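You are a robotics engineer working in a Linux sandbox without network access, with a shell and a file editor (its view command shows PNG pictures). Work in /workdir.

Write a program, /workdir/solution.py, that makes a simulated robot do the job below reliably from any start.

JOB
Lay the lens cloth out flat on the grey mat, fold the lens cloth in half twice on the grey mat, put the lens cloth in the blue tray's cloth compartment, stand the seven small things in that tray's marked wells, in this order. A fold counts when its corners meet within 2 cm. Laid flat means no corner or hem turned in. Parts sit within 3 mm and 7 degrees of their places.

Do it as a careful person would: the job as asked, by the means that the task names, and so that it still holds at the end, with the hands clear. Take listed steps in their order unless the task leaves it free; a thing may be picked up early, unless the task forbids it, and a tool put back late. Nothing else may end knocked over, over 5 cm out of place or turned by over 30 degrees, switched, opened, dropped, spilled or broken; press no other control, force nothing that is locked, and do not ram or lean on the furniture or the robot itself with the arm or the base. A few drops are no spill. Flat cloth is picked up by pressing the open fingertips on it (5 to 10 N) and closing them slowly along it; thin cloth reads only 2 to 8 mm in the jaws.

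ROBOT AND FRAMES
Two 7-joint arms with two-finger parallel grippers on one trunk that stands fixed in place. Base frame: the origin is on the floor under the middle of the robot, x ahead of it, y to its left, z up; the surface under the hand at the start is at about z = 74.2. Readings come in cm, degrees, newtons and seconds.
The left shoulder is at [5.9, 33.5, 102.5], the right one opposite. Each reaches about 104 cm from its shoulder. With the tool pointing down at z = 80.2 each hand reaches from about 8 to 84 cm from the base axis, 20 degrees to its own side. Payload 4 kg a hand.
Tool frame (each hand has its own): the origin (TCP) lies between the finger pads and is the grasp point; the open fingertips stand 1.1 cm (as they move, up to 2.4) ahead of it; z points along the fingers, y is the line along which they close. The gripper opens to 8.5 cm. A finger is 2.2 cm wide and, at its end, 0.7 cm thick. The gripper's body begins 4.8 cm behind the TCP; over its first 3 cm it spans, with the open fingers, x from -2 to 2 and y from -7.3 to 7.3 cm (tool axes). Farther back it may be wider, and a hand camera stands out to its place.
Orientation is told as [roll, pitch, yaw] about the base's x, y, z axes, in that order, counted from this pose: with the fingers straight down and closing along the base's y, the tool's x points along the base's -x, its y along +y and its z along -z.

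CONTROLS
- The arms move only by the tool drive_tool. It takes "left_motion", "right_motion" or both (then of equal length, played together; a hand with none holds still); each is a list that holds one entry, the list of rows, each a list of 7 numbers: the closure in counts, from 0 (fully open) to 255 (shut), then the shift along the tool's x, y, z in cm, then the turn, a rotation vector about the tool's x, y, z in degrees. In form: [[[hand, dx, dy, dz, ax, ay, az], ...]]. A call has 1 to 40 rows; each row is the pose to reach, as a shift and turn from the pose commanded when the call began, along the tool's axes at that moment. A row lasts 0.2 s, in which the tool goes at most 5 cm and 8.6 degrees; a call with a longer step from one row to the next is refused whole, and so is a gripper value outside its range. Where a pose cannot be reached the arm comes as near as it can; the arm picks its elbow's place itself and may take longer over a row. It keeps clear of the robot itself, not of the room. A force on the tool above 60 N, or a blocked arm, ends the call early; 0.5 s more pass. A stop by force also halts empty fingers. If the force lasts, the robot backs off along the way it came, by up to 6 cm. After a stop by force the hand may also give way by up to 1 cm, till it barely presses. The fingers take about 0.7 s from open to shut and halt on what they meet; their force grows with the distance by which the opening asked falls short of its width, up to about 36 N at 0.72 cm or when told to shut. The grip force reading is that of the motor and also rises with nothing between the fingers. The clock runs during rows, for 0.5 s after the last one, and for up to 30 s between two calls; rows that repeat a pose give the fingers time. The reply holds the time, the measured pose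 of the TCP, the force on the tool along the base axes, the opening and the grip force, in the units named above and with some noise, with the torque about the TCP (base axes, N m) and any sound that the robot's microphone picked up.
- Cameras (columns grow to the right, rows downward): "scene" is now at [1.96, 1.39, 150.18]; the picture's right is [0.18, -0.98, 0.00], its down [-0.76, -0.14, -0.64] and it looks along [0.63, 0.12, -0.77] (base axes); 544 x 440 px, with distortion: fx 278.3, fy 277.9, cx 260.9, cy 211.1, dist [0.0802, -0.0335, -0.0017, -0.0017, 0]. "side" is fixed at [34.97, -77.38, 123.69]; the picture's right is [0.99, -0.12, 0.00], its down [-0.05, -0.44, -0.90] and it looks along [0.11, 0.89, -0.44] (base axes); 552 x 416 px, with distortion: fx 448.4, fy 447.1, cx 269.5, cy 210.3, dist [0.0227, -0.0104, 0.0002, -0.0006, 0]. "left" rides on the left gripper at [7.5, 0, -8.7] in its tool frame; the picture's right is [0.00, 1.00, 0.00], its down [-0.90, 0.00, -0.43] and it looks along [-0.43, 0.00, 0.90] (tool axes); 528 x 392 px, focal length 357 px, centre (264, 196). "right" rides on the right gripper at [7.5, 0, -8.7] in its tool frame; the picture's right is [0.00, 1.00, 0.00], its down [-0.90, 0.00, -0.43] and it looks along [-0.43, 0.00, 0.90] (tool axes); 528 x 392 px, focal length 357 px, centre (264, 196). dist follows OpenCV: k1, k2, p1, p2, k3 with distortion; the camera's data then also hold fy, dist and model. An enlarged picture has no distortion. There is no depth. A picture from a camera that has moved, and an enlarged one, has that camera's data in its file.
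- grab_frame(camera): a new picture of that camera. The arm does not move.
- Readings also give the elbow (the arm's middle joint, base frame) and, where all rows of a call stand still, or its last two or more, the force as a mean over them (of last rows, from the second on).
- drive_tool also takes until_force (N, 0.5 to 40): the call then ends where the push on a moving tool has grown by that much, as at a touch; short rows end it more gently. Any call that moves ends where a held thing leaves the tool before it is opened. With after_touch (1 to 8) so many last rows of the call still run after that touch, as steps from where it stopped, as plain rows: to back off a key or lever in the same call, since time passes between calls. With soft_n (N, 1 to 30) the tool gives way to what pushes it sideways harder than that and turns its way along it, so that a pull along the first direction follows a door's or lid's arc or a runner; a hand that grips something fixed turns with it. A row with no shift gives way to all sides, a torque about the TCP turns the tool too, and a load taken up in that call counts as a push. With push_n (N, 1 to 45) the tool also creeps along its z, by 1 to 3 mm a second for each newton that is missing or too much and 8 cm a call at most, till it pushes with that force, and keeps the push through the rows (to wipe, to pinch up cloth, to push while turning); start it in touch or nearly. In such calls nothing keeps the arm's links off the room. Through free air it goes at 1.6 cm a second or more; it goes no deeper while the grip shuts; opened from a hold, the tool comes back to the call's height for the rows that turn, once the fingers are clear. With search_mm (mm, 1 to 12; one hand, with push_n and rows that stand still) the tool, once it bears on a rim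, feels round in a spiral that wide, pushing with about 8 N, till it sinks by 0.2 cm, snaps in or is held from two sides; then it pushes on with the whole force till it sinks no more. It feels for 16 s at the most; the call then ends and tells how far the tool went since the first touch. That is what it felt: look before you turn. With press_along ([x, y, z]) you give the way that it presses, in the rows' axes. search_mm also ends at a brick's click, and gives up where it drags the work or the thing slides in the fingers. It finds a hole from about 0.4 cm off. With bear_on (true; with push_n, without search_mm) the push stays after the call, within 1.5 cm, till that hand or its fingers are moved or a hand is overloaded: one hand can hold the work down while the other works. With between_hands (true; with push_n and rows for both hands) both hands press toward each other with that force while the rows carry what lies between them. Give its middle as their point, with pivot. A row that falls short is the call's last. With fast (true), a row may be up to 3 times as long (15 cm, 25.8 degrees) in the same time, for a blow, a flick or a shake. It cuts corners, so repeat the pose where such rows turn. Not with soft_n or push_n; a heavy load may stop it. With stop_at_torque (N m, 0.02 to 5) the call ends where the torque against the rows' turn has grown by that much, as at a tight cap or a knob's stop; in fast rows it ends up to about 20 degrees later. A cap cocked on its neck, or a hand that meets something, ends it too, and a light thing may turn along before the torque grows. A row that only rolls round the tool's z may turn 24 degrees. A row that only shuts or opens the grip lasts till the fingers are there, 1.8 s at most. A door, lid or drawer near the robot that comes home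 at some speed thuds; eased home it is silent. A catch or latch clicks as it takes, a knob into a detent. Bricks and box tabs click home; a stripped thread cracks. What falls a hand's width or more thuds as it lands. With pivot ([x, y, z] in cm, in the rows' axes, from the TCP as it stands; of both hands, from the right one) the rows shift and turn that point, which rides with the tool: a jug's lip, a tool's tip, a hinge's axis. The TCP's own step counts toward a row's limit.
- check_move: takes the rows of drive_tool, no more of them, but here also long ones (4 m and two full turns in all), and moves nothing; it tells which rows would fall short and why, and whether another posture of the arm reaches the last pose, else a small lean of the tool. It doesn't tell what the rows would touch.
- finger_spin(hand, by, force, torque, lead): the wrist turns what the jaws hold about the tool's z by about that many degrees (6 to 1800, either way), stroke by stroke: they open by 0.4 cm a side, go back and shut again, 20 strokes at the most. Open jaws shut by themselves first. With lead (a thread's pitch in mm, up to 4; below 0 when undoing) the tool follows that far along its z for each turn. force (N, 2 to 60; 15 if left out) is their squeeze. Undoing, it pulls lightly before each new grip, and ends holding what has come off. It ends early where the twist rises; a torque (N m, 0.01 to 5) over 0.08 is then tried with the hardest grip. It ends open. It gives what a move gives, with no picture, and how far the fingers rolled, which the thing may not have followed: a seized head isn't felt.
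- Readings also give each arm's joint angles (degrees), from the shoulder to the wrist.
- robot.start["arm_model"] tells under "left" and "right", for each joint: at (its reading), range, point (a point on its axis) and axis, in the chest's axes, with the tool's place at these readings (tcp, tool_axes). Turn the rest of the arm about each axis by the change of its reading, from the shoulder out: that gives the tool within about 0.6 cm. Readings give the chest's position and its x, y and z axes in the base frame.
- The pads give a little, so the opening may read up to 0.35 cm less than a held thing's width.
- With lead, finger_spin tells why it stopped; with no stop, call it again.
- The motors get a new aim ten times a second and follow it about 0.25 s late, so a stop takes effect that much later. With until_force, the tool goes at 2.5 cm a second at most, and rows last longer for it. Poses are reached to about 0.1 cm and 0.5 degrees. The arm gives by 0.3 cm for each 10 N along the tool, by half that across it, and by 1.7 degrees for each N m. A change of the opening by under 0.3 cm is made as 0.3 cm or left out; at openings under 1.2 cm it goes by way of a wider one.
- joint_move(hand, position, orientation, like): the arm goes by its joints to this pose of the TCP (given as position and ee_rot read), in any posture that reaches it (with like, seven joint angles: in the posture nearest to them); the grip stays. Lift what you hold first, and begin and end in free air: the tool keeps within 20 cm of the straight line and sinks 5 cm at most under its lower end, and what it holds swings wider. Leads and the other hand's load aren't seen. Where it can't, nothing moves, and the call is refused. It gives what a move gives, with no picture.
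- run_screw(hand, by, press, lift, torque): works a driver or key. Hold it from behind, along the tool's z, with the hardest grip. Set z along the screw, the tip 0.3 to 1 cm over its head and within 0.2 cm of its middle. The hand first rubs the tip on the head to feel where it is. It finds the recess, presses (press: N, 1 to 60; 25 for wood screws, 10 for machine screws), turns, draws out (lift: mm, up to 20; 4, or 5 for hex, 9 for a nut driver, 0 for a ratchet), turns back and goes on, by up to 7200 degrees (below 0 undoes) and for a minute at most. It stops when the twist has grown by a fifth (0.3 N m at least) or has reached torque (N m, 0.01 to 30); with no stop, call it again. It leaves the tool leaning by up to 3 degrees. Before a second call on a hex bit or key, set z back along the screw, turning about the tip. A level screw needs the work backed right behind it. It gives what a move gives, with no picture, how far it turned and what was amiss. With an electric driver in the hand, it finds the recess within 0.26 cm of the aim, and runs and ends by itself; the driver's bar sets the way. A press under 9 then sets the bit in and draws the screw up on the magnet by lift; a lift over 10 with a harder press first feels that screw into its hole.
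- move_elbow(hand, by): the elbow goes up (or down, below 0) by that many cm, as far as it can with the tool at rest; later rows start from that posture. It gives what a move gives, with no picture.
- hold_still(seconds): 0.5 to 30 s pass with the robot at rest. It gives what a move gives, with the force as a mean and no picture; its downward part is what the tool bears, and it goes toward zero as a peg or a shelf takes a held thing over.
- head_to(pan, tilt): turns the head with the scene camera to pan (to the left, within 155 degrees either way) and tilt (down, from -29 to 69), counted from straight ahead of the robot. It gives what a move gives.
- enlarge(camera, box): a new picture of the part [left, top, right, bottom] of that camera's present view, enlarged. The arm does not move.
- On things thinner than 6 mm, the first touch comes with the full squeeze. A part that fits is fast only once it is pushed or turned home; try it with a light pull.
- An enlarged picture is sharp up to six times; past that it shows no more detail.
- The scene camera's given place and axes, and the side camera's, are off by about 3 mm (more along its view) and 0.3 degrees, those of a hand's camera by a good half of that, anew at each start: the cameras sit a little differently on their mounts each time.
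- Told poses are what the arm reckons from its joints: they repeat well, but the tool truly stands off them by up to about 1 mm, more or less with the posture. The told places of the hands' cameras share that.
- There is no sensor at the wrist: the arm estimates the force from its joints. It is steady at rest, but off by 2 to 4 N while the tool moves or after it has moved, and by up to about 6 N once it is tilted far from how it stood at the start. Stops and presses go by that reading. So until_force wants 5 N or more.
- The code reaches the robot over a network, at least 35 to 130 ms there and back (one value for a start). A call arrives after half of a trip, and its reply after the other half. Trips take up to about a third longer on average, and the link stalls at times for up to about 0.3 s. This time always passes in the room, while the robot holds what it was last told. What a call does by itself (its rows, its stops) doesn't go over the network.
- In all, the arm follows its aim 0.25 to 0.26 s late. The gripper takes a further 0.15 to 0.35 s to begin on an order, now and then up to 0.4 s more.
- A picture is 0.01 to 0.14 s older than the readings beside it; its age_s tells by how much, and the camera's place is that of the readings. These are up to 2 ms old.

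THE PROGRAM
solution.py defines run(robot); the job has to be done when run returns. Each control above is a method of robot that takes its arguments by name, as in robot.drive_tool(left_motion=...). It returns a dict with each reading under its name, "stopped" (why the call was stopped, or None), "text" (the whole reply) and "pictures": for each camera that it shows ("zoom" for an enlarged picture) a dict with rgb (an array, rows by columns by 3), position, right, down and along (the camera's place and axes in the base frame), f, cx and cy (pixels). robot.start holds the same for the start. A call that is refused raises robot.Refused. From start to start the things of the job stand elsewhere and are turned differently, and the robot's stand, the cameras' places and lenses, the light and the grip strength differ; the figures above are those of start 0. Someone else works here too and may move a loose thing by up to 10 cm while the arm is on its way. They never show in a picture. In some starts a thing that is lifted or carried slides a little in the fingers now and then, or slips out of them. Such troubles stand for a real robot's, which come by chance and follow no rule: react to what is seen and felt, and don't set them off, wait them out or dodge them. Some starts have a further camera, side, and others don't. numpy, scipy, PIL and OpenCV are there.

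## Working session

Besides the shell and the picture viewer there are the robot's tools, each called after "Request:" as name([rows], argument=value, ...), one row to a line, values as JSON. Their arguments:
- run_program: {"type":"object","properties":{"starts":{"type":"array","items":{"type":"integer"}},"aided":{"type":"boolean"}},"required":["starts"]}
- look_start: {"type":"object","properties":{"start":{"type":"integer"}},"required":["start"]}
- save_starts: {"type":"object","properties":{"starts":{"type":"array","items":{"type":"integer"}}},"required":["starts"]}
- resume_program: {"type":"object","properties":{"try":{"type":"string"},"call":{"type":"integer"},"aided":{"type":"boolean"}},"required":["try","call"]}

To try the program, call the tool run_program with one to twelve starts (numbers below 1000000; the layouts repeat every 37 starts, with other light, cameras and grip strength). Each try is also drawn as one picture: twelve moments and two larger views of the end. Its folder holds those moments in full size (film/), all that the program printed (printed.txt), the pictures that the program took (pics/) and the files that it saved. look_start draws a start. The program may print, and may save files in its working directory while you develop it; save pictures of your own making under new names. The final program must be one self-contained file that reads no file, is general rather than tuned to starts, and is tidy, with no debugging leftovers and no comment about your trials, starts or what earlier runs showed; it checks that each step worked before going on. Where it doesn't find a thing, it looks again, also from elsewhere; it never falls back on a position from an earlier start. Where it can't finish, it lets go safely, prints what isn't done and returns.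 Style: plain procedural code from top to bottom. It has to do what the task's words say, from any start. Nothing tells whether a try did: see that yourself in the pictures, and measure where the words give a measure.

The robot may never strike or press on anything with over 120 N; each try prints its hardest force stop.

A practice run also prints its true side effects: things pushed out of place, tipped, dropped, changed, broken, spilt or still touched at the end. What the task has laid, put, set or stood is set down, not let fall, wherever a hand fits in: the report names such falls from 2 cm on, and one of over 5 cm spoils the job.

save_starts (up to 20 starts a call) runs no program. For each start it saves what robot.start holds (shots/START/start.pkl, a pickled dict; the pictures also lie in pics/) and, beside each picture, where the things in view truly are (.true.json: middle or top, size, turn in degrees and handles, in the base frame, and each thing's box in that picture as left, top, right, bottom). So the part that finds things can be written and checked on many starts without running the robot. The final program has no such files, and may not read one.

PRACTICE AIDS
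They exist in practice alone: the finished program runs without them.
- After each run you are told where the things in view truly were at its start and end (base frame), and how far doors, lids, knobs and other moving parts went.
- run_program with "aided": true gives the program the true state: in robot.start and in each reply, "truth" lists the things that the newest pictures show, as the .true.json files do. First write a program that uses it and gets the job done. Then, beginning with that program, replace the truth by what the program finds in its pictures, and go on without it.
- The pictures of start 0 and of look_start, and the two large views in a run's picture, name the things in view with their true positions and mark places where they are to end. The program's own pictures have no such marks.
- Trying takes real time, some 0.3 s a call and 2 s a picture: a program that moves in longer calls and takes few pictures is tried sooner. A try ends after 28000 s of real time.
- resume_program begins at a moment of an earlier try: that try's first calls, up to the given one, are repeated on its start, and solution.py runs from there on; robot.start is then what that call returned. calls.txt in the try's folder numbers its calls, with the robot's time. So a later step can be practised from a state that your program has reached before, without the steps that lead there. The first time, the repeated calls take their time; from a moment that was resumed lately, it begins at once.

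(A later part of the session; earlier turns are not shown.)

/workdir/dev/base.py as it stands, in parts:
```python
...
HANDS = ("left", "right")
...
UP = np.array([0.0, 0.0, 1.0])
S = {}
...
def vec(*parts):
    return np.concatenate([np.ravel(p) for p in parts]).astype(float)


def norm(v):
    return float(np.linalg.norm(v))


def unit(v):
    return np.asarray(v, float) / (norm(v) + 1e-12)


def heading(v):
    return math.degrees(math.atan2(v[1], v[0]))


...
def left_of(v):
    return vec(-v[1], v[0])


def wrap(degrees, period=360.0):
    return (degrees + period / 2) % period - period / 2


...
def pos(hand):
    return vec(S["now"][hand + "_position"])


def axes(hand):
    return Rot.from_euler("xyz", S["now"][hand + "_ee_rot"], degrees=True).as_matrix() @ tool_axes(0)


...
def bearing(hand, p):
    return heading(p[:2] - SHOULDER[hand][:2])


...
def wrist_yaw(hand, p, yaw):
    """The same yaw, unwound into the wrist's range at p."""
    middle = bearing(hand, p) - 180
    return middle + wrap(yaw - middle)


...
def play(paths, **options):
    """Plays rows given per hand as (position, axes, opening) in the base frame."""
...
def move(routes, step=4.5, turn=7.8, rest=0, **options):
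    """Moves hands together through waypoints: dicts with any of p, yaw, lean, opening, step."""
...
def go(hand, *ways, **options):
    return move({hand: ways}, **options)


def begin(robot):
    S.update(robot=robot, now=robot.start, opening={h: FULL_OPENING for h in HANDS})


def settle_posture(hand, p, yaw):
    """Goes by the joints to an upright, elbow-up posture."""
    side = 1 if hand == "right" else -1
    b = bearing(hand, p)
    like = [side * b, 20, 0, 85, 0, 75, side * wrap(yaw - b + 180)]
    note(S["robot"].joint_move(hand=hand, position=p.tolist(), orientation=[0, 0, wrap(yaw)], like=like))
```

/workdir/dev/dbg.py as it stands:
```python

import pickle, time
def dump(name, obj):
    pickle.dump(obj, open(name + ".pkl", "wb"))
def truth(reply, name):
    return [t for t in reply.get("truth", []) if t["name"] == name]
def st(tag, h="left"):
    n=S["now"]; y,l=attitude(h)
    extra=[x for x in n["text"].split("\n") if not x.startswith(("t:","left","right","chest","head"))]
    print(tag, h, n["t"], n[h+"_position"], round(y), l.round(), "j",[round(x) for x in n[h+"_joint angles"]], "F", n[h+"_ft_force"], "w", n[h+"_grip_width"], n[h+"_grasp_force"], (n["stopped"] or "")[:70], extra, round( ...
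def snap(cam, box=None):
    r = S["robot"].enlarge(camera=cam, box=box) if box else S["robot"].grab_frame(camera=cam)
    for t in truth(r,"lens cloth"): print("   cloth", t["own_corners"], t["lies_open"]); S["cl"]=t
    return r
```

View /tmp/a.png

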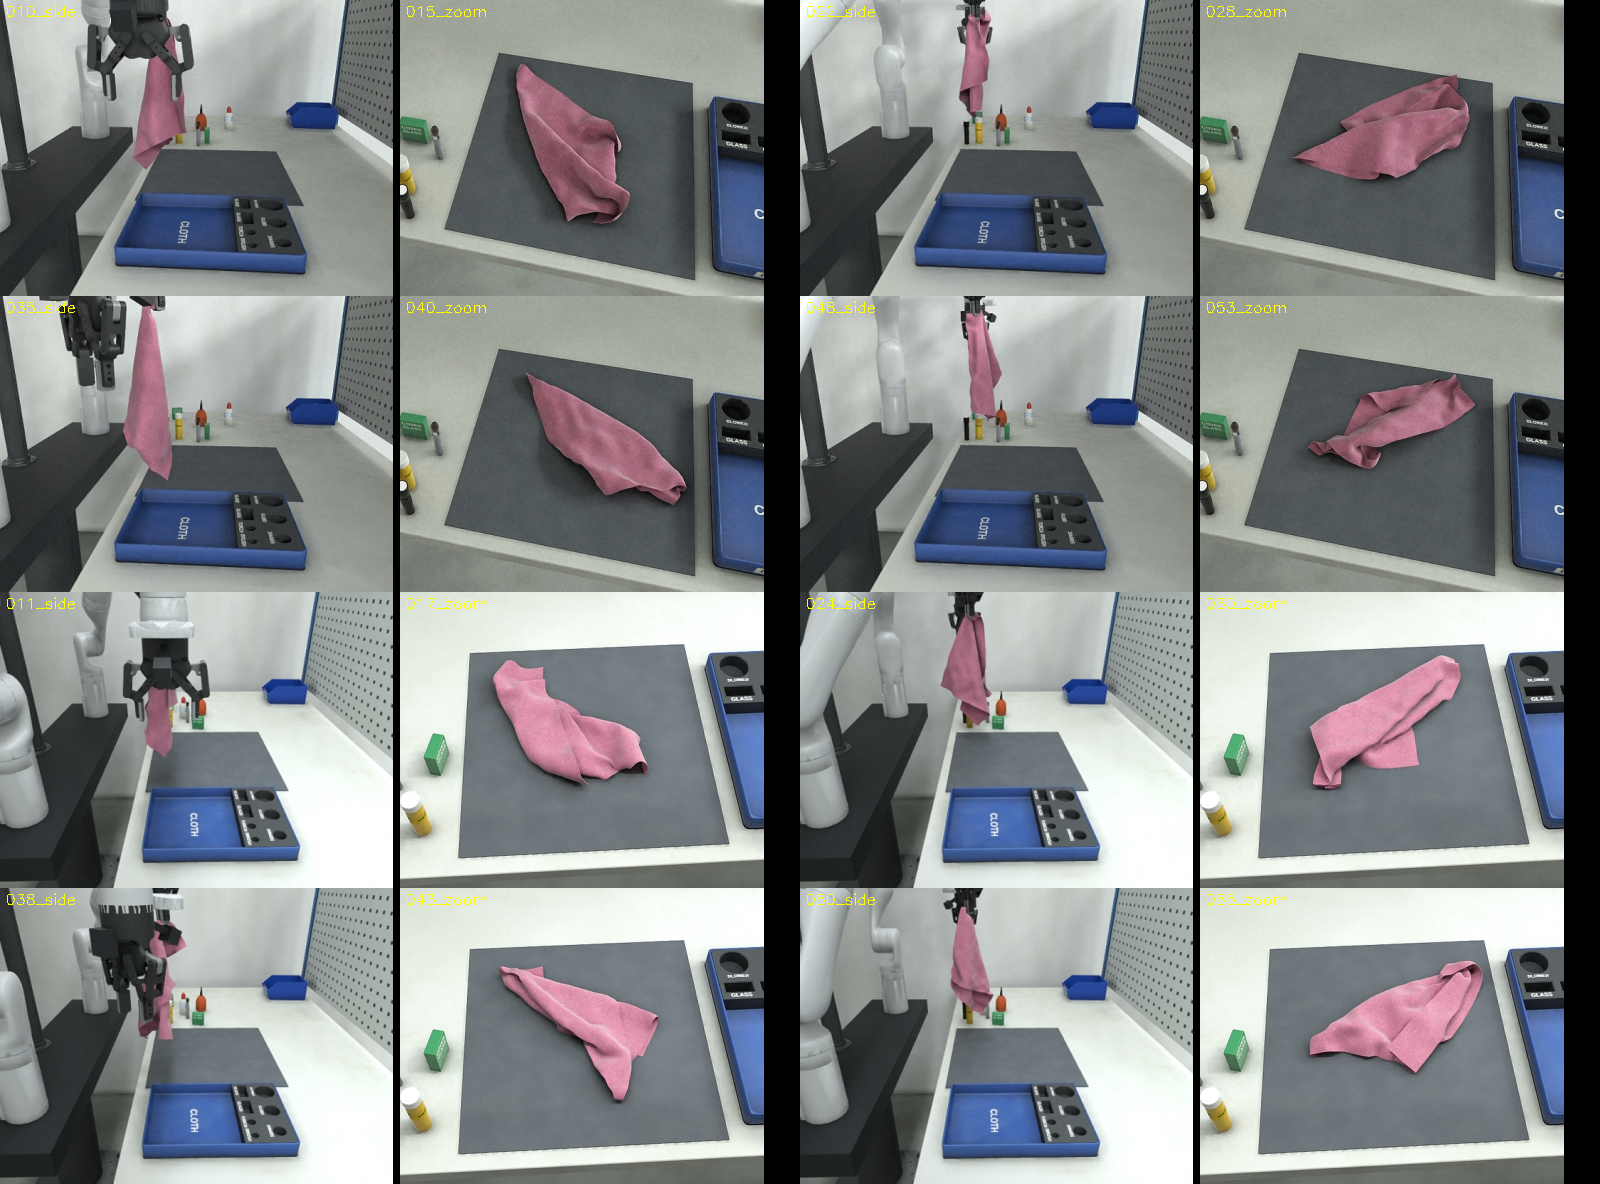

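```bash
cd /workdir && cat > dev/cam.py <<'E'


# ---------------------------------------------------------------- cameras

def lens(pic):
    K = np.array([[pic["f"], 0, pic["cx"]], [0, pic.get("fy", pic["f"]), pic["cy"]], [0, 0, 1.0]])
    return K, np.asarray(pic.get("dist", np.zeros(5)), float)


def frame_of(pic):
    return np.array([pic["right"], pic["down"], pic["along"]], float)


def project(pic, points):
    """Pixel places (column, row) of points in the base frame."""
    q = (np.asarray(points, float) - pic["position"]) @ frame_of(pic).T
    depth = np.maximum(q[..., 2], 1e-3)
    x, y = q[..., 0] / depth, q[..., 1] / depth
    K, (k1, k2, p1, p2, k3) = lens(pic)
    r2 = np.minimum(x * x + y * y, 2.0)
    radial = 1 + r2 * (k1 + r2 * (k2 + r2 * k3))
    x, y = x * radial + 2 * p1 * x * y + p2 * (r2 + 2 * x * x), y * radial + p1 * (r2 + 2 * y * y) + 2 * p2 * x * y
    return np.stack([K[0, 0] * x + K[0, 2] - 0.5, K[1, 1] * y + K[1, 2] - 0.5], -1)


def rays(pic, pixels):
    pixels = np.asarray(pixels, float)
    flat = cv2.undistortPoints(pixels.reshape(-1, 1, 2) + 0.5, *lens(pic)).reshape(-1, 2)
    d = np.c_[flat, np.ones(len(flat))] @ frame_of(pic)
    return (d / np.linalg.norm(d, axis=1, keepdims=True)).reshape(pixels.shape[:-1] + (3,))


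def on_level(pic, pixels, z):
    """Where the pixels' rays meet the height z."""
    d = rays(pic, pixels)
    return (pic["position"] + d * (z - pic["position"][2]) / np.minimum(d[..., 2:], -1e-3))[..., :2]


def level_grid(centre, half, z, cell):
    """Points of a level square, laid out as seen from above with x up and y to the left."""
    steps = np.arange(half, -half - cell / 2, -cell)
    x, y = np.meshgrid(centre[0] + steps, centre[1] + steps, indexing="ij")
    return np.stack([x, y, np.full_like(x, z)], -1)


def sample(pic, image, points, outside=0):
    uv = project(pic, points).astype(np.float32)
    return cv2.remap(image, uv[..., 0], uv[..., 1], cv2.INTER_LINEAR, borderValue=outside)


def photo(camera):
    return S["robot"].grab_frame(camera=camera)["pictures"][camera]


def zoom(camera, box):
    return S["robot"].enlarge(camera=camera, box=[float(b) for b in box])["pictures"]["zoom"]


def pinkness(rgb):
    r, g, b = np.moveaxis(cv2.GaussianBlur(rgb.astype(np.float32), (0, 0), 0.8), -1, 0)
    return np.minimum((r - g) / (r + 12) / 0.44, (b - g) / (r + 12) / 0.08)


def cloth_mask(rgb):
    return cv2.morphologyEx((pinkness(rgb) > 0.5).astype(np.uint8), cv2.MORPH_OPEN, np.ones((2, 2), np.uint8))
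E
cat > dev/e4.py <<'E'

def grip_yaw(h, xy, closing, around=None):
    pref = bearing(h,vec(xy,0)) + (-100 if h=="left" else -260) if around is None else around
    return pref + wrap(heading(closing)-90-pref,180)

def pinch(spots, opening=4.0, rows=3, z=74.2):
    """spots: hand -> (xy, yaw)"""
    move({h:[dict(p=vec(xy,88), yaw=yaw, lean=(0,0), opening=opening), dict(p=vec(xy,z+3.3))] for h,(xy,yaw) in spots.items()})
    for h,(xy,yaw) in spots.items():
        go(h, dict(p=vec(xy,75)), step=0.5, until_force=6); st("touch",h)
        P,R=pos(h),axes(h)
        play({h:[(P,R,g) for g in np.linspace(opening,0,rows+1)[1:]]}, push_n=7); st("pinch",h)

def look(c, tag):
    move({"left":[dict(p=vec(35,45,102),lean=(0,0))],"right":[dict(p=vec(35,-45,102),lean=(0,0))]})
    u,v=project(robot_start["pictures"]["scene"],vec(c,74))
    r=snap("scene",[u-90,v-70,u+90,v+70]); dump(tag,r)
    return r["pictures"]["zoom"]

def corners():
    return np.array(S["cl"]["own_corners"])[:,:2]

def run(robot):
    global robot_start
    robot_start=robot.start
    begin(robot)
    S["cl"]=cl = truth(robot.start, "lens cloth")[0]
    m=vec(truth(robot.start,"grey mat")[0]["top"])[:2]
    tray=vec(truth(robot.start,"blue tray's cloth compartment")[0]["top"])[:2]
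    settle_posture("left", vec(45,40,102), -90)
    settle_posture("right", vec(40,-40,102), -270)
    c=corners()[2]; d=unit(vec(cl["centre"])[:2]-c)
    h="left"
    pinch({h:(c+2.5*d, grip_yaw(h,c,left_of(d)))})
    a,b=m+vec(-16,-16), m+vec(16,16); u=unit(b-a); p=pos(h)
    go(h, dict(p=p+3*UP, step=1.5), dict(p=vec(c+5*d,103),step=3), dict(p=vec(m+vec(5,5),119), step=3), dict(p=vec(a,118), step=3), rest=6); st("hang",h)
    go(h, dict(p=vec(a+26*u,105)), dict(p=vec(a+38*u,93)), dict(p=vec(a+46*u,79)), step=3); st("laid",h)
    go(h, dict(opening=5), dict(p=vec(a+47*u,92)))
    for it in range(3):
        pic=look(m,f"lay{it}")
        cs=corners()
        if S["cl"]["lies_open"]>0.93: break
        G=level_grid(m,30,74.4,0.2); M=(sample(pic,cloth_mask(pic["rgb"])*255,G)>127)
        sc=[];ds=[]
        for c in cs:
            near=np.linalg.norm(G[...,:2]-c,axis=-1)<3.5
            sc.append(abs(M[near].mean()-0.25)); ds.append(unit(G[near&M][:,:2].mean(0)-c) if (near&M).any() else unit(cs.mean(0)-c))
        print("scores",np.round(sc,2))
        i=min(range(4),key=lambda i: max(sc[i],sc[(i+1)%4])+(norm(cs[i]-cs[(i+1)%4])<15)+0.002*(cs[i][0]+cs[(i+1)%4][0])); pair=sorted([i,(i+1)%4],key=lambda k:-cs[k][1])
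        print("pair",pair)
        spots={h:(cs[k]+2*ds[k],grip_yaw(h,cs[k],left_of(ds[k]))) for h,k in zip(HANDS,pair)}
        pinch(spots)
        mid=(spots["left"][0]+spots["right"][0])/2
        yaws={}
        for (h,k),want in zip(zip(HANDS,pair),(-135,135)):
            yaws[h]=wrist_yaw(h,vec(m,0),spots[h][1]+want-heading(ds[k]))
        print("yaws",yaws)
        sd={"left":1,"right":-1}
        move({h:[dict(p=pos(h)+3*UP,step=1.5), dict(p=vec(mid+0.8*(spots[h][0]-mid),95),step=3), dict(p=vec(m+vec(-17,sd[h]*11),110),yaw=yaws[h],step=3)] for h in HANDS},rest=2)
        for half in (12.5,13.2,13.9):
            move({h:[dict(p=vec(m+vec(-17,sd[h]*half),110),step=0.5)] for h in HANDS},rest=2); st("stretch");st("stretch","right")
        snap("scene")
        move({h:[dict(p=vec(m+vec(-17,sd[h]*13.3),107)),dict(p=vec(m+vec(-4,sd[h]*13.3),98)),dict(p=vec(m+vec(11,sd[h]*13.3),80)),dict(p=vec(m+vec(13.5,sd[h]*13.3),77.2),step=1.5)] for h in HANDS},step=3); st("laid");st("laid","right")
        move({h:[dict(opening=5),dict(p=pos(h)+10*UP)] for h in HANDS})
    else:
        look(m,"lay3")
    if S["cl"]["lies_open"]<0.9: return
    # fold 1: far corners to the near corners
    cs=corners(); ctr=cs.mean(0); o=np.argsort(-cs[:,0]); far=sorted(o[:2],key=lambda k:-cs[k][1]); near=sorted(o[2:],key=lambda k:-cs[k][1])
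    spots={h:(cs[k]+2*unit(ctr-cs[k]),grip_yaw(h,cs[k],left_of(ctr-cs[k]))) for h,k in zip(HANDS,far)}
    pinch(spots)
    routes={}
    for h,k in zip(HANDS,near):
        a=spots[h][0]; b=cs[k]+2*unit(ctr-cs[k])
        routes[h]=[dict(p=vec(a+(b-a)*(1-math.cos(t))/2, 77.2+9.5*math.sin(t))) for t in np.linspace(0,math.pi,9)[1:]]
    move(routes,step=2.5); st("fold");st("fold","right"); snap("side")
    move({h:[dict(opening=5),dict(p=pos(h)+10*UP)] for h in HANDS})
    look(m,"fold1")
    cs=corners(); L=(cs[far[0]]+cs[near[0]])/2; R=(cs[far[1]]+cs[near[1]])/2; u=unit(R-L); v=left_of(u); v=v*np.sign(v[0])
    a=L+7.5*v+1.5*u; b=R+7.5*v-1.5*u; h="left"
    pinch({h:(a,grip_yaw(h,a,v))})
    go(h,*[dict(p=vec(a+(b-a)*(1-math.cos(t))/2, 77.5+9.5*math.sin(t))) for t in np.linspace(0,math.pi,9)[1:]],step=2.5); snap("side")
    go(h,dict(opening=5),dict(p=pos(h)+10*UP))
    look(m,"fold2")
E
cat dev/base.py dev/cam.py dev/dbg.py dev/e4.py > solution.py; sed -i 's/, extra, round/, [e[:150] for e in extra if not e.startswith("stopped")], round/; s/\[:70\]/[:18]/' dev/dbg.py;  cat dev/base.py dev/cam.py dev/dbg.py dev/e4.py > solution.py
```

```text
(no output)
```

Request:
run_program(starts=[1,3,4,11,16,27], aided=true)

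```text
start 1: the program ran to its end; ended at 180 s after 55 calls; force stops 0; side effects: none; picture: runs/006_start1/film.png
truly, at the start (base frame, cm): lens cloth middle [61.7, 30.7, 75.9], its own corners [[56.8, 39.4, 74.1], [63.6, 32.3, 74.1], [69.9, 18.5, 74.1], [58.0, 32.7, 77.2]], 22% lying open; grey mat top [51.5, -0.5, 74.2], turned -90.0 degrees; blue tray's cloth compartment top [44.8, -32.5, 74.4], turned -90.0 degrees; air blower middle [44.8, 44.6, 79.2], turned 153.0 degrees; lens fluid bottle middle [55.9, 47.2, 78.6], turned -7.0 degrees; swab tube middle [37.8, 26.2, 78.5], turned 90.0 degrees; pen torch middle [33.8, 24.5, 78.1], turned -73.0 degrees; lens brush middle [44.9, 22.9, 78.4], turned -77.0 degrees; cover glass box middle [34.0, 55.2, 76.5], turned -167.0 degrees; cover glass box middle [47.7, 28.1, 76.5], turned 91.0 degrees; lens care tray middle [50.0, -32.5, 75.7], turned -90.0 degrees
truly, at the end (base frame, cm): lens cloth middle [63.2, 10.5, 75.7], its own corners [[61.4, 8.5, 75.9], [60.1, 8.6, 76.4], [63.6, 13.6, 78.0], [53.2, 19.2, 74.2]], 26% lying open; grey mat top [51.5, -0.5, 74.2], turned -90.0 degrees; blue tray's cloth compartment top [44.8, -32.5, 74.4], turned -90.0 degrees; air blower middle [44.8, 44.6, 79.2], turned 153.0 degrees; lens fluid bottle middle [55.9, 47.2, 78.6], turned -7.0 degrees; swab tube middle [37.8, 26.2, 78.5], turned 90.0 degrees; pen torch middle [33.8, 24.5, 78.1], turned -73.0 degrees; lens brush middle [44.9, 22.9, 78.4], turned -77.0 degrees; cover glass box middle [34.0, 55.2, 76.5], turned -167.0 degrees; cover glass box middle [47.7, 28.1, 76.5], turned 91.0 degrees; lens care tray middle [50.0, -32.5, 75.7], turned -90.0 degrees
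8
   cloth [[34.5, 11.4, 101.8], [33.6, 12.3, 102.5], [33.0, 14.4, 107.9], [38.6, 13.3, 85.1]] 0.12
laid left 123.8 [65.13, 12.69, 77.43] -216 [-0.  0.] j [15, 59, -8, 63, 8, 59, 12] F [-2.4, 1.1, 2.2] w 0.32 10.2  ['stops so far: 2'] 467
laid right 123.8 [64.95, -13.81, 77.11] -183 [-0. -0.] j [13, 59, -12, 64, 12, 59, -28] F [-0.7, 0.6, 2.9] w 0.0 21.6  ['stops so far: 2'] 467
   cloth [[60.5, 9.6, 75.0], [60.2, 7.9, 75.0], [63.5, 14.4, 77.6], [49.9, 13.0, 74.3]] 0.26
scores [0.75 0.75 0.64 0.04]
pair [2, 3]
touch left 139.3 [64.72, 12.78, 76.93] -55 [-0.  0.] j [9, 61, -23, 64, 23, 60, -158] F [-0.8, 0.6, -0.5] w 4.0 0.2 stopped in row 3 ( ['stops so far: 2'] 498
pinch left 141.6 [64.7, 12.64, 77.42] -55 [-0. -0.] j [9, 60, -23, 63, 23, 61, -158] F [-5.4, 1.7, 10.9] w 0.96 24.8  ['stops so far: 2'] 509
touch right 142.9 [51.69, 12.19, 76.64] -203 [ 0. -0.] j [39, 62, -15, 57, 16, 62, -76] F [-0.8, -0.3, 2.8] w 4.04 0.1 stopped in row 4 ( ['stops so far: 2'] 517
pinch right 145.3 [51.73, 12.23, 76.74] -203 [ 0. -0.] j [38, 62, -15, 57, 15, 62, -76] F [-1.4, -0.2, 6.5] w 0.0 22.6  ['stops so far: 2'] 530
yaws {'left': -135.0, 'right': -45.0}
stretch left 166.7 [34.49, 11.97, 109.91] -54 [-1.  0.] j [2, 9, -40, 89, 6, 84, -168] F [-0.6, 1.0, -1.9] w 0.6 14.7  ['stops so far: 2'] 655
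stretch right 166.7 [34.51, -13.02, 109.98] -203 [-0. -0.] j [18, 6, -18, 91, 2, 84, -60] F [0.1, 0.1, -1.1] w 0.0 21.8  ['stops so far: 2'] 655
stretch left 168.1 [34.47, 12.7, 110.05] -54 [-1.  0.] j [1, 8, -40, 90, 5, 85, -166] F [-0.3, 0.6, -1.9] w 0.6 14.7  ['stops so far: 2'] 660
stretch right 168.1 [34.57, -13.66, 110.02] -203 [-0. -0.] j [18, 5, -18, 91, 2, 84, -59] F [-0.2, 0.2, 0.6] w 0.0 21.7  ['stops so far: 2'] 660
stretch left 169.4 [34.53, 13.42, 110.01] -54 [-1.  0.] j [0, 8, -39, 90, 4, 84, -165] F [-1.3, 0.7, -0.5] w 0.6 15.3  ['stops so far: 2'] 664
stretch right 169.4 [34.42, -14.46, 110.03] -203 [-0. -0.] j [17, 4, -18, 92, 2, 84, -58] F [-0.1, 0.4, 1.0] w 0.0 21.8  ['stops so far: 2'] 664
   cloth [[34.3, 10.3, 103.8], [32.9, 10.1, 103.2], [33.1, 15.2, 108.7], [32.8, 19.6, 93.3]] 0.11
laid left 173.9 [65.02, 12.72, 77.95] -55 [-0.  0.] j [9, 60, -23, 62, 22, 62, -157] F [-5.2, 1.8, 10.7] w 0.68 17.4  ['stops so far: 2'] 694
laid right 173.9 [64.95, -13.79, 77.02] -203 [-0. -0.] j [13, 59, -11, 64, 11, 58, -48] F [0.5, -1.1, 1.2] w 0.0 22.2  ['stops so far: 2'] 694
   cloth [[61.4, 8.5, 75.9], [60.1, 8.6, 76.4], [63.6, 13.6, 78.0], [53.2, 19.2, 74.2]] 0.26

start 3: the program crashed; ended at 83 s after 17 calls; force stops 0; side effects: lens cloth is still touched; picture: runs/006_start3/film.png
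truly, at the start (base frame, cm): lens cloth middle [67.0, 28.2, 75.9], its own corners [[61.4, 36.9, 74.1], [68.5, 30.5, 74.1], [72.9, 15.4, 74.1], [63.7, 25.0, 76.2]], 20% lying open; grey mat top [51.5, -5.5, 74.2], turned -90.0 degrees; blue tray's cloth compartment top [44.8, -37.5, 74.4], turned -90.0 degrees; air blower middle [49.9, 32.1, 79.2], turned -85.0 degrees; lens fluid bottle middle [42.6, 27.9, 78.6], turned -23.0 degrees; swab tube middle [37.2, 18.6, 78.5], turned -102.0 degrees; pen torch middle [35.2, 23.0, 78.1], turned -118.0 degrees; lens brush middle [44.2, 23.0, 78.4], turned -74.0 degrees; cover glass box middle [48.1, 17.1, 76.5], turned -14.0 degrees; cover glass box middle [37.0, 38.6, 76.5], turned 97.0 degrees
truly, at the end (base frame, cm): lens cloth middle [37.5, -6.1, 99.4], its own corners [[33.7, -16.5, 94.6], [37.3, -13.6, 107.8], [37.3, 3.2, 105.7], [40.8, -3.5, 82.3]], 13% lying open; grey mat top [51.5, -5.5, 74.2], turned -90.0 degrees; blue tray's cloth compartment top [44.8, -37.5, 74.4], turned -90.0 degrees; air blower middle [49.9, 32.1, 79.2], turned -85.0 degrees; lens fluid bottle middle [42.6, 27.9, 78.6], turned -23.0 degrees; swab tube middle [37.2, 18.6, 78.5], turned -102.0 degrees; pen torch middle [35.2, 23.0, 78.1], turned -118.0 degrees; lens brush middle [44.2, 23.0, 78.4], turned -74.0 degrees; cover glass box middle [48.1, 17.1, 76.5], turned -14.0 degrees; cover glass box middle [37.0, 38.6, 76.5], turned 97.0 degrees
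touch left 29.1 [72.05, 17.71, 76.44] -65 [0. 0.] j [12, 66, -3, 46, 3, 67, -130] F [-0.9, -0.5, 1.7] w 4.0 0.2 stopped in row 6 ( [] 0
pinch left 36.5 [72.05, 17.6, 76.65] -65 [ 0. -0.] j [12, 66, -3, 46, 3, 67, -129] F [-0.5, 0.0, 7.3] w 0.68 5.2  [] 51
hang left 44.4 [35.59, -21.45, 117.59] -65 [  7. -12.] j [62, 37, 4, 32, -3, 98, -175] F [-0.3, -0.5, -1.0] w 0.2 21.8  [] 101
laid left 49.5 [68.08, 11.25, 79.2] -65 [  7. -12.] j [15, 55, 1, 69, -14, 48, -120] F [0.6, -0.7, 0.3] w 0.2 22.6  [] 119
   cloth [[49.5, -6.9, 74.3], [51.0, 2.6, 74.3], [72.0, 5.5, 74.1], [65.0, 3.5, 74.3]] 0.33
scores [0.02 0.21 0.07 0.5 ]
pair [2, 1]
touch left 62.1 [70.77, 7.05, 76.59] -47 [-0. -0.] j [24, 70, 8, 36, -8, 74, -152] F [0.1, 0.1, 0.5] w 4.0 0.1 stopped in row 5 ( [] 145
pinch left 65.9 [70.71, 6.73, 76.72] -47 [ 0. -0.] j [24, 70, 8, 36, -8, 74, -152] F [-3.1, -2.1, 7.3] w 0.15 17.9  [] 160
touch right 67.3 [52.97, 2.66, 76.57] -177 [-0. -0.] j [24, 58, -27, 72, 27, 56, -53] F [0.0, -1.0, 0.0] w 4.05 0.1 stopped in row 4 ( [] 167
pinch right 74.3 [53.08, 2.8, 76.75] -178 [0. 0.] j [24, 58, -27, 73, 27, 55, -53] F [0.0, 0.7, 6.8] w 0.53 3.4  [] 210
yaws {'left': -315.0, 'right': -45.00000000000003}
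Traceback (most recent call last):
  File "solution.py", line 310, in run
    move({h:[dict(p=pos(h)+3*UP,step=1.5), dict(p=vec(mid+0.8*(spots[h][0]-mid),95),step=3), dict(p=vec(m+vec(-17,sd[h]*11),110),yaw=yaws[h],step=3)] for h in HANDS},rest=2)
    ~~~~^^^^^^^^^^^^^^^^^^^^^^^^^^^^^^^^^^^^^^^^^^^^^^^^^^^^^^^^^^^^^^^^^^^^^^^^^^^^^^^^^^^^^^^^^^^^^^^^^^^^^^^^^^^^^^^^^^^^^^^^^^^^^^^^^^^^^^^^^^^^^^^^^^^^^^^^^^^^^^^^^^^^^
  File "solution.py", line 156, in move
    return play({h: path + [path[-1]] * rest for h, path in paths.items()}, **options)
  File "solution.py", line 126, in play
    reply = note(S["robot"].drive_tool(**motions, **options))
                 ~~~~~~~~~~~~~~~~~~~~~^^^^^^^^^^^^^^^^^^^^^^
Refused: row 1 steps farther than a row can; nothing moved

start 4: the program ran to its end; ended at 179 s after 53 calls; force stops 0; side effects: none; picture: runs/006_start4/film.png
truly, at the start (base frame, cm): lens cloth middle [58.7, 30.2, 76.1], its own corners [[59.6, 39.4, 74.1], [61.4, 31.6, 74.4], [57.6, 16.1, 74.1], [54.1, 29.5, 74.1]], 19% lying open; grey mat top [46.5, -5.5, 74.2], turned -90.0 degrees; blue tray's cloth compartment top [39.8, -37.5, 74.4], turned -90.0 degrees; air blower middle [42.2, 33.8, 79.2], turned -4.0 degrees; lens fluid bottle middle [33.9, 42.0, 78.6], turned -33.0 degrees; swab tube middle [44.9, 18.6, 78.5], turned -117.0 degrees; pen torch middle [28.0, 18.2, 78.1], turned -78.0 degrees; lens brush middle [32.3, 17.8, 78.4], turned -106.0 degrees; cover glass box middle [33.9, 35.5, 76.5], turned -69.0 degrees; cover glass box middle [34.9, 25.2, 76.5], turned 63.0 degrees; lens care tray middle [45.0, -37.5, 75.7], turned -90.0 degrees
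truly, at the end (base frame, cm): lens cloth middle [50.5, -5.4, 74.7], its own corners [[34.1, 6.5, 74.3], [45.2, -19.6, 74.5], [61.2, -19.3, 74.4], [62.9, 9.1, 75.3]], 77% lying open; grey mat top [46.5, -5.5, 74.2], turned -90.0 degrees; blue tray's cloth compartment top [39.8, -37.5, 74.4], turned -90.0 degrees; air blower middle [42.2, 33.8, 79.2], turned -4.0 degrees; lens fluid bottle middle [33.9, 42.0, 78.6], turned -33.0 degrees; swab tube middle [44.9, 18.6, 78.5], turned -117.0 degrees; pen torch middle [28.0, 18.2, 78.1], turned -78.0 degrees; lens brush middle [32.3, 17.8, 78.4], turned -106.0 degrees; cover glass box middle [33.9, 35.5, 76.5], turned -69.0 degrees; cover glass box middle [34.9, 25.2, 76.5], turned 63.0 degrees; lens care tray middle [45.0, -37.5, 75.7], turned -90.0 degrees
 0. -0.] j [-17, 22, -87, 91, 22, 88, 64] F [1.2, -0.7, 1.1] w 0.0 28.1  [] 462
stretch right 133.2 [29.56, -19.47, 109.97] -225 [-0. -0.] j [28, -5, -1, 102, 0, 84, -74] F [0.3, 0.3, -0.2] w 0.35 4.2  [] 462
   cloth [[30.2, -17.8, 92.1], [25.2, -16.5, 99.6], [31.5, -21.5, 107.5], [26.7, -15.1, 84.2]] 0.08
laid left 137.7 [60.03, 7.81, 77.1] -315 [-0.  0.] j [1, 68, -55, 70, 55, 69, 77] F [0.3, -0.2, 0.4] w 0.0 28.0  [] 481
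laid right 137.7 [60.0, -18.86, 77.12] -225 [-0. -0.] j [16, 51, 3, 81, -3, 48, -57] F [0.4, -0.7, 0.0] w 0.35 3.8  [] 481
   cloth [[47.1, -17.0, 74.3], [50.2, -15.8, 76.3], [63.0, -19.3, 74.3], [38.2, -11.4, 77.8]] 0.29
scores [0.75 0.74 0.06 0.13]
pair [3, 2]
touch left 149.8 [39.51, -13.06, 76.57] -233 [ 0. -0.] j [37, 57, -33, 78, 34, 54, -25] F [-0.8, 0.5, 1.7] w 4.05 0.2 stopped in row 5 ( [] 504
pinch left 153.1 [39.63, -13.0, 76.72] -233 [1. 0.] j [37, 57, -32, 78, 34, 54, -25] F [1.7, 2.5, 6.2] w 0.15 34.9  [] 513
touch right 154.5 [61.09, -19.19, 76.58] -188 [-0. -0.] j [13, 52, -2, 79, 2, 49, -23] F [-0.6, -0.3, 1.2] w 4.0 0.0 stopped in row 4 ( [] 518
pinch right 157.7 [61.2, -18.69, 76.71] -188 [0. 0.] j [13, 52, -2, 79, 2, 49, -23] F [-0.2, 4.2, 6.5] w 0.15 34.5  [] 528
yaws {'left': -314.99999999999994, 'right': -224.99999999999997}
stretch left 164.3 [29.52, 7.03, 110.01] -315 [1. 0.] j [-10, 17, -77, 90, 18, 86, 68] F [0.5, 0.0, 0.0] w 0.15 35.3  [] 572
stretch right 164.3 [29.5, -17.93, 110.02] -225 [-0. -0.] j [29, -4, -3, 101, 0, 84, -77] F [-1.6, 0.3, -0.4] w 0.15 34.8  [] 572
stretch left 165.7 [29.48, 7.55, 110.06] -315 [ 1. -0.] j [-13, 17, -78, 91, 17, 86, 69] F [0.3, -4.7, -0.5] w 0.15 34.2  [] 578
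stretch right 165.7 [29.5, -18.6, 110.01] -225 [-0.  0.] j [29, -5, -2, 101, 0, 84, -76] F [0.3, 4.4, -0.3] w 0.15 34.4  [] 578
stretch left 167.1 [29.41, 7.85, 110.08] -315 [ 1. -1.] j [-16, 16, -80, 92, 16, 84, 71] F [-0.3, -14.2, -0.1] w 0.15 34.8  [] 583
stretch right 167.1 [29.46, -19.04, 110.05] -225 [0. 1.] j [28, -6, -2, 102, -1, 84, -74] F [0.7, 13.4, -0.2] w 0.15 34.4  [] 583
   cloth [[19.6, 2.3, 85.8], [31.6, -21.3, 87.7], [31.0, -20.5, 107.6], [31.7, 8.9, 108.9]] 0.2
laid left 171.5 [59.6, 8.37, 77.12] -316 [ 1. -1.] j [1, 64, -50, 74, 50, 63, 80] F [0.2, -14.4, 0.7] w 0.15 34.7  [] 609
laid right 171.5 [59.83, -18.7, 77.11] -225 [-0.  1.] j [16, 50, 2, 82, -4, 47, -56] F [0.2, 13.8, 0.9] w 0.15 34.9  [] 609
   cloth [[34.1, 6.5, 74.3], [45.2, -19.6, 74.5], [61.2, -19.3, 74.4], [62.9, 9.1, 75.3]] 0.77

start 11: the program ran to its end; ended at 195 s after 54 calls; force stops 0; side effects: none; picture: runs/006_start11/film.png
truly, at the start (base frame, cm): lens cloth middle [58.2, 19.1, 75.7], its own corners [[53.8, 27.1, 74.1], [59.8, 20.8, 74.1], [65.2, 6.4, 74.3], [50.8, 14.9, 74.1]], 24% lying open; grey mat top [46.5, -10.5, 74.2], turned -90.0 degrees; blue tray's cloth compartment top [39.8, -42.5, 74.4], turned -90.0 degrees; air blower middle [43.4, 32.1, 79.2], turned 158.0 degrees; lens fluid bottle middle [39.7, 23.5, 78.6], turned 78.0 degrees; swab tube middle [44.9, 13.5, 78.5], turned 149.0 degrees; pen torch middle [30.6, 13.3, 78.1], turned -103.0 degrees; lens brush middle [39.8, 11.4, 78.4], turned -90.0 degrees; cover glass box middle [33.3, 32.0, 76.5], turned 109.0 degrees; cover glass box middle [33.5, 18.7, 76.5], turned -144.0 degrees; lens care tray middle [45.0, -42.5, 75.7], turned -90.0 degrees; bench bin middle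 [85.0, 46.0, 78.2], turned -93.0 degrees
truly, at the end (base frame, cm): lens cloth middle [52.7, -11.6, 74.8], its own corners [[60.0, -27.0, 74.9], [57.2, -0.3, 75.9], [39.3, 0.7, 76.5], [42.9, -25.1, 74.3]], 63% lying open; grey mat top [46.5, -10.5, 74.2], turned -90.0 degrees; blue tray's cloth compartment top [39.8, -42.5, 74.4], turned -90.0 degrees; air blower middle [43.4, 32.1, 79.2], turned 158.0 degrees; lens fluid bottle middle [39.7, 23.5, 78.6], turned 78.0 degrees; swab tube middle [44.9, 13.5, 78.5], turned 149.0 degrees; pen torch middle [30.6, 13.3, 78.1], turned -103.0 degrees; lens brush middle [39.8, 11.4, 78.4], turned -90.0 degrees; cover glass box middle [33.3, 32.0, 76.5], turned 109.0 degrees; cover glass box middle [33.5, 18.7, 76.5], turned -144.0 degrees; lens care tray middle [45.0, -42.5, 75.7], turned -90.0 degrees
[30.9, 6.0, 107.3], [23.2, 4.0, 89.8], [32.4, -0.7, 74.4], [29.4, 0.6, 85.5]] 0.12
laid left 142.0 [59.97, 2.92, 77.45] -315 [-0.  0.] j [4, 79, -77, 63, 74, 84, 70] F [-1.7, 2.5, 5.3] w 0.21 31.0  ['stops so far: 2'] 524
laid right 142.0 [59.99, -23.6, 77.17] -225 [-0. -0.] j [9, 50, -1, 84, 1, 47, -56] F [0.0, 0.7, -0.3] w 0.0 25.4  ['stops so far: 2'] 524
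   cloth [[60.7, 6.3, 74.8], [41.9, 7.8, 76.2], [35.2, 2.1, 74.8], [35.4, 1.0, 77.4]] 0.34
scores [0.11 0.28 0.31 0.48]
pair [1, 0]
touch left 157.4 [42.49, 5.81, 76.62] -81 [ 0. -0.] j [23, 44, -20, 104, 24, 36, -157] F [0.0, 0.0, 1.9] w 4.03 0.3 stopped in row 4 ( ['stops so far: 3'] 556
pinch left 160.6 [42.64, 5.8, 76.74] -80 [ 1. -0.] j [23, 44, -20, 104, 24, 35, -157] F [0.3, 0.1, 5.8] w 0.21 31.0  ['stops so far: 3'] 576
touch right 162.1 [59.43, 4.78, 76.51] -304 [-0. -0.] j [39, 63, 9, 54, -9, 64, -154] F [-0.4, -0.4, 0.1] w 3.95 0.0 stopped in row 4 ( ['stops so far: 3'] 582
pinch right 168.8 [59.42, 5.09, 76.69] -303 [0. 0.] j [39, 63, 9, 54, -9, 64, -154] F [-2.5, 3.1, 7.0] w 0.36 4.6  ['stops so far: 3'] 619
yaws {'left': -135.0, 'right': -44.99999999999994}
stretch left 181.1 [29.41, 1.87, 110.05] -135 [ 1. -0.] j [12, 17, -56, 84, 15, 86, -112] F [0.1, -2.7, -0.6] w 0.16 30.8  ['stops so far: 3'] 673
stretch right 181.1 [29.48, -22.88, 109.98] -45 [0. 0.] j [-6, -8, -24, 103, -4, 84, 118] F [-0.8, 5.0, 0.1] w 0.16 30.3  ['stops so far: 3'] 673
stretch left 182.5 [29.47, 2.15, 110.13] -136 [ 1. -1.] j [9, 17, -58, 85, 14, 85, -112] F [-0.9, -13.5, 0.2] w 0.21 30.5  ['stops so far: 3'] 679
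stretch right 182.5 [29.57, -23.25, 110.08] -45 [0. 1.] j [-7, -9, -23, 103, -4, 84, 119] F [0.5, 13.7, -0.9] w 0.16 30.6  ['stops so far: 3'] 679
stretch left 184.1 [29.31, 2.65, 110.21] -136 [ 1. -3.] j [6, 15, -59, 87, 12, 83, -109] F [-1.5, -29.4, 0.3] w 0.21 30.5  ['stops so far: 3'] 686
stretch right 184.1 [29.4, -23.66, 110.04] -45 [0. 2.] j [-7, -9, -21, 104, -6, 84, 122] F [1.9, 29.6, -0.5] w 0.16 31.0  ['stops so far: 3'] 686
   cloth [[30.1, -24.2, 108.2], [30.2, 3.5, 109.4], [28.6, -0.4, 82.7], [27.6, -25.8, 86.7]] 0.11
laid left 188.5 [59.6, 3.07, 77.46] -137 [ 1. -4.] j [10, 62, -40, 69, 38, 59, -95] F [-2.0, -35.0, 0.6] w 0.21 30.8  ['stops so far: 3'] 706
laid right 188.5 [59.89, -23.49, 77.32] -44 [0. 3.] j [-2, 51, -18, 85, 16, 46, 115] F [0.5, 35.0, 1.1] w 0.16 30.8  ['stops so far: 3'] 706
   cloth [[60.0, -27.0, 74.9], [57.2, -0.3, 75.9], [39.3, 0.7, 76.5], [42.9, -25.1, 74.3]] 0.63

start 16: the program ran to its end; ended at 175 s after 52 calls; force stops 0; side effects: none; picture: runs/006_start16/film.png
truly, at the start (base frame, cm): lens cloth middle [51.0, 35.7, 76.0], its own corners [[49.6, 45.0, 74.1], [53.1, 37.7, 74.1], [55.9, 21.9, 74.3], [46.9, 39.2, 76.9]], 20% lying open; grey mat top [41.5, 4.5, 74.2], turned -90.0 degrees; blue tray's cloth compartment top [34.8, -27.5, 74.4], turned -90.0 degrees; air blower middle [48.4, 51.1, 79.2], turned 44.0 degrees; lens fluid bottle middle [29.2, 53.0, 78.6], turned 93.0 degrees; swab tube middle [24.3, 27.1, 78.5], turned -132.0 degrees; pen torch middle [26.0, 33.2, 78.1], turned -105.0 degrees; lens brush middle [35.5, 29.7, 78.4], turned -60.0 degrees; cover glass box middle [30.4, 38.9, 76.5], turned 121.0 degrees; cover glass box middle [39.3, 31.5, 76.5], turned -83.0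 degrees; bench bin middle [80.0, 61.0, 78.2], turned -93.0 degrees; lens care tray middle [40.0, -27.5, 75.7], turned -90.0 degrees
truly, at the end (base frame, cm): lens cloth middle [50.0, 0.2, 75.3], its own corners [[35.9, 5.3, 74.9], [55.8, 17.2, 74.9], [56.3, -8.6, 76.0], [43.7, -9.2, 75.0]], 43% lying open; grey mat top [41.5, 4.5, 74.2], turned -90.0 degrees; blue tray's cloth compartment top [34.8, -27.5, 74.4], turned -90.0 degrees; air blower middle [48.4, 51.1, 79.2], turned 44.0 degrees; lens fluid bottle middle [29.2, 53.0, 78.6], turned 93.0 degrees; swab tube middle [24.3, 27.1, 78.5], turned -132.0 degrees; pen torch middle [26.0, 33.2, 78.1], turned -105.0 degrees; lens brush middle [35.5, 29.7, 78.4], turned -60.0 degrees; cover glass box middle [30.4, 38.9, 76.5], turned 121.0 degrees; cover glass box middle [39.3, 31.5, 76.5], turned -83.0 degrees; lens care tray middle [40.0, -27.5, 75.7], turned -90.0 degrees
24.48, 18.38, 110.03] -315 [ 0. -0.] j [24, -11, -11, 106, -2, 85, 101] F [1.7, 0.6, -2.2] w 0.0 16.3  [] 451
stretch right 126.5 [24.53, -9.41, 109.99] -225 [-0.  0.] j [35, -1, -16, 98, -1, 84, -95] F [1.7, 0.3, -1.7] w 0.21 20.1  [] 451
   cloth [[25.9, -13.3, 84.2], [25.8, -10.7, 109.2], [17.8, -8.7, 86.5], [18.6, -6.2, 75.2]] 0.16
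laid left 130.9 [55.01, 17.85, 77.17] -315 [ 0. -0.] j [15, 46, -4, 92, 3, 42, 115] F [2.0, 0.6, -2.3] w 0.0 16.5  [] 466
laid right 130.9 [54.94, -8.79, 77.37] -225 [-0.  0.] j [23, 50, -6, 84, 6, 47, -75] F [-1.1, 0.2, 4.2] w 0.21 20.3  [] 466
   cloth [[39.1, -9.0, 74.7], [58.4, -9.7, 74.9], [34.0, -11.3, 74.3], [23.3, -1.7, 76.5]] 0.4
scores [0.22 0.04 0.01 0.04]
pair [1, 2]
touch left 142.4 [57.03, -8.29, 76.58] -221 [-0.  0.] j [48, 64, 22, 54, -22, 66, 14] F [2.3, 1.0, -1.8] w 4.0 0.0 stopped in row 4 ( [] 487
pinch left 149.2 [57.11, -8.64, 76.72] -221 [0. 0.] j [48, 64, 22, 53, -22, 66, 13] F [1.6, 0.0, 6.7] w 0.44 5.1  [] 507
touch right 150.4 [34.63, -9.47, 76.65] -285 [-0. -0.] j [35, 36, -6, 121, 9, 24, -154] F [0.2, -0.7, 0.9] w 4.0 0.1 stopped in row 3 ( [] 511
pinch right 153.6 [34.55, -9.39, 76.8] -285 [-0.  0.] j [35, 36, -6, 121, 9, 24, -153] F [-1.9, -0.2, 6.0] w 0.23 19.6  [] 525
yaws {'left': -135.0, 'right': -225.0}
stretch left 160.8 [24.51, 16.98, 110.0] -135 [ 0. -0.] j [79, -12, 30, 106, 6, 85, -95] F [2.4, 0.0, -1.3] w 0.21 19.3  [] 569
stretch right 160.8 [24.5, -8.03, 110.05] -225 [0. 0.] j [33, 0, -20, 96, 0, 83, -98] F [1.8, 1.4, -2.7] w 0.21 19.9  [] 569
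stretch left 162.2 [24.48, 17.58, 110.04] -135 [ 0. -0.] j [78, -13, 30, 106, 6, 85, -95] F [1.6, -2.7, -1.4] w 0.21 20.1  [] 577
stretch right 162.2 [24.52, -8.58, 110.04] -225 [0. 0.] j [33, 0, -19, 97, 0, 83, -97] F [-0.1, 4.7, -1.0] w 0.23 19.6  [] 577
stretch left 163.6 [24.5, 18.13, 110.03] -135 [ 0. -1.] j [78, -14, 30, 107, 7, 85, -94] F [1.5, -9.3, -0.5] w 0.21 19.2  [] 583
stretch right 163.6 [24.45, -9.15, 110.01] -225 [0. 1.] j [32, -1, -19, 98, -1, 83, -96] F [3.0, 10.3, -1.1] w 0.23 19.7  [] 583
   cloth [[18.9, 4.3, 91.2], [25.6, 19.3, 106.8], [24.8, -9.5, 108.6], [22.6, -8.6, 95.3]] 0.16
laid left 168.1 [54.92, 18.14, 77.47] -135 [ 0. -0.] j [36, 49, 33, 94, -35, 48, -33] F [-0.1, -5.8, 2.3] w 0.21 19.9  [] 604
laid right 168.1 [54.99, -8.96, 77.32] -225 [-0.  1.] j [20, 50, -11, 84, 11, 46, -79] F [0.7, 6.8, 1.6] w 0.21 20.3  [] 604
   cloth [[35.9, 5.3, 74.9], [55.8, 17.2, 74.9], [56.3, -8.6, 76.0], [43.7, -9.2, 75.0]] 0.43

start 27: the program ran to its end; ended at 170 s after 52 calls; force stops 0; side effects: none; picture: runs/006_start27/film.png
truly, at the start (base frame, cm): lens cloth middle [64.8, 20.8, 76.1], its own corners [[60.7, 30.7, 74.1], [64.8, 21.4, 74.0], [73.8, 11.3, 74.1], [58.7, 16.5, 74.1]], 22% lying open; grey mat top [51.5, -5.5, 74.2], turned -90.0 degrees; blue tray's cloth compartment top [44.8, -37.5, 74.4], turned -90.0 degrees; air blower middle [56.9, 44.4, 79.2], turned 161.0 degrees; lens fluid bottle middle [38.1, 30.9, 78.6], turned 35.0 degrees; swab tube middle [45.8, 18.6, 78.5], turned 61.0 degrees; pen torch middle [37.7, 21.9, 78.1], turned -108.0 degrees; lens brush middle [41.4, 17.1, 78.4], turned -83.0 degrees; cover glass box middle [42.4, 24.3, 76.5], turned -92.0 degrees; cover glass box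 middle [40.8, 45.9, 76.5], turned 142.0 degrees; lens care tray middle [50.0, -37.5, 75.7], turned -90.0 degrees
truly, at the end (base frame, cm): lens cloth middle [54.9, -5.3, 74.8], its own corners [[65.0, -19.7, 76.6], [66.0, 6.1, 74.3], [42.8, 9.0, 74.3], [42.1, -18.9, 75.3]], 78% lying open; grey mat top [51.5, -5.5, 74.2], turned -90.0 degrees; blue tray's cloth compartment top [44.8, -37.5, 74.4], turned -90.0 degrees; air blower middle [56.9, 44.4, 79.2], turned 161.0 degrees; lens fluid bottle middle [38.1, 30.9, 78.6], turned 35.0 degrees; swab tube middle [45.8, 18.6, 78.5], turned 61.0 degrees; pen torch middle [37.7, 21.9, 78.1], turned -108.0 degrees; lens brush middle [41.4, 17.1, 78.4], turned -83.0 degrees; cover glass box middle [42.4, 24.3, 76.5], turned -92.0 degrees; cover glass box middle [40.8, 45.9, 76.5], turned 142.0 degrees; lens care tray middle [50.0, -37.5, 75.7], turned -90.0 degrees
10.04] -315 [-0.  0.] j [62, 9, 26, 87, -4, 85, 99] F [-0.3, -1.0, 0.8] w 0.0 22.3  [] 352
stretch right 116.0 [34.53, -19.44, 110.01] -225 [-0. -0.] j [19, 1, -6, 96, 0, 84, -70] F [-0.5, 1.2, 1.4] w 0.2 26.8  [] 352
   cloth [[35.5, -20.4, 108.1], [30.1, -11.6, 84.3], [29.5, -15.6, 72.7], [37.0, -20.6, 82.6]] 0.09
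laid left 120.4 [64.96, 7.84, 77.19] -315 [-0.  0.] j [32, 62, 22, 58, -22, 64, 124] F [-1.9, 0.0, -0.8] w 0.0 21.5  [] 378
laid right 120.4 [65.02, -18.81, 77.17] -225 [-0. -0.] j [13, 56, -1, 68, 2, 56, -59] F [-1.6, 1.5, 1.6] w 0.2 27.3  [] 378
   cloth [[65.4, -20.1, 75.4], [42.2, -11.7, 75.8], [29.3, -16.6, 73.0], [41.8, -20.8, 74.9]] 0.36
scores [0.15 0.06 0.05 0.75]
pair [1, 0]
touch left 135.7 [42.64, -13.69, 76.53] -79 [0. 0.] j [72, 60, 42, 74, -41, 61, -126] F [-1.1, 0.3, 2.6] w 4.0 0.4 stopped in row 4 ( [] 405
pinch left 142.5 [42.66, -13.84, 76.68] -79 [ 0. -0.] j [72, 60, 42, 74, -41, 61, -126] F [-2.0, -1.2, 6.4] w 0.36 3.0  [] 433
touch right 143.9 [64.15, -18.49, 76.56] -229 [-0.  0.] j [13, 56, -1, 71, 1, 54, -64] F [-0.2, 1.5, 3.1] w 4.04 0.7 stopped in row 5 ( [] 439
pinch right 147.3 [64.21, -18.49, 76.72] -229 [0. 0.] j [14, 56, -1, 71, 1, 54, -64] F [-2.9, -0.2, 6.8] w 0.16 26.6  [] 450
yaws {'left': -135.00000000000003, 'right': -225.0}
stretch left 156.3 [34.44, 6.83, 110.04] -135 [ 0. -1.] j [9, 13, -42, 85, 9, 84, -97] F [-2.1, -4.3, 1.3] w 0.16 27.0  [] 480
stretch right 156.3 [34.58, -17.93, 109.99] -225 [-0.  0.] j [23, 2, -4, 95, 0, 84, -72] F [-1.1, 5.1, 0.7] w 0.16 26.7  [] 480
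stretch left 157.6 [34.49, 7.38, 110.08] -135 [ 0. -1.] j [8, 12, -42, 86, 8, 84, -95] F [-1.0, -11.5, -1.0] w 0.2 27.2  [] 484
stretch right 157.6 [34.48, -18.4, 110.01] -225 [-0.  0.] j [22, 1, -4, 95, 0, 83, -72] F [-1.0, 12.1, 0.1] w 0.2 27.3  [] 484
stretch left 159.2 [34.46, 8.26, 110.1] -135 [ 0. -1.] j [6, 11, -42, 87, 7, 84, -93] F [0.5, -14.4, 1.3] w 0.16 26.9  [] 489
stretch right 159.2 [34.47, -19.19, 110.02] -225 [-0.  0.] j [22, 1, -4, 96, 0, 83, -70] F [-0.9, 14.3, 0.2] w 0.2 26.8  [] 489
   cloth [[35.6, -20.2, 109.7], [35.5, 6.1, 106.1], [34.6, 9.1, 82.6], [33.6, -18.4, 84.2]] 0.08
laid left 163.7 [64.84, 8.34, 77.06] -135 [ 0. -1.] j [10, 63, -28, 60, 28, 62, -83] F [0.0, -10.8, 1.8] w 0.16 27.0  [] 503
laid right 163.7 [64.96, -18.87, 77.24] -225 [-0.  0.] j [13, 56, 1, 69, -1, 55, -57] F [-0.7, 10.1, 1.4] w 0.2 26.6  [] 503
   cloth [[65.0, -19.7, 76.6], [66.0, 6.1, 74.3], [42.8, 9.0, 74.3], [42.1, -18.9, 75.3]] 0.78
```

```bash
cd /workdir; ls runs
```

```text
003_start0
004_start0
005_start1
005_start3
006_start1
006_start11
006_start16
006_start27
006_start3
006_start4
```

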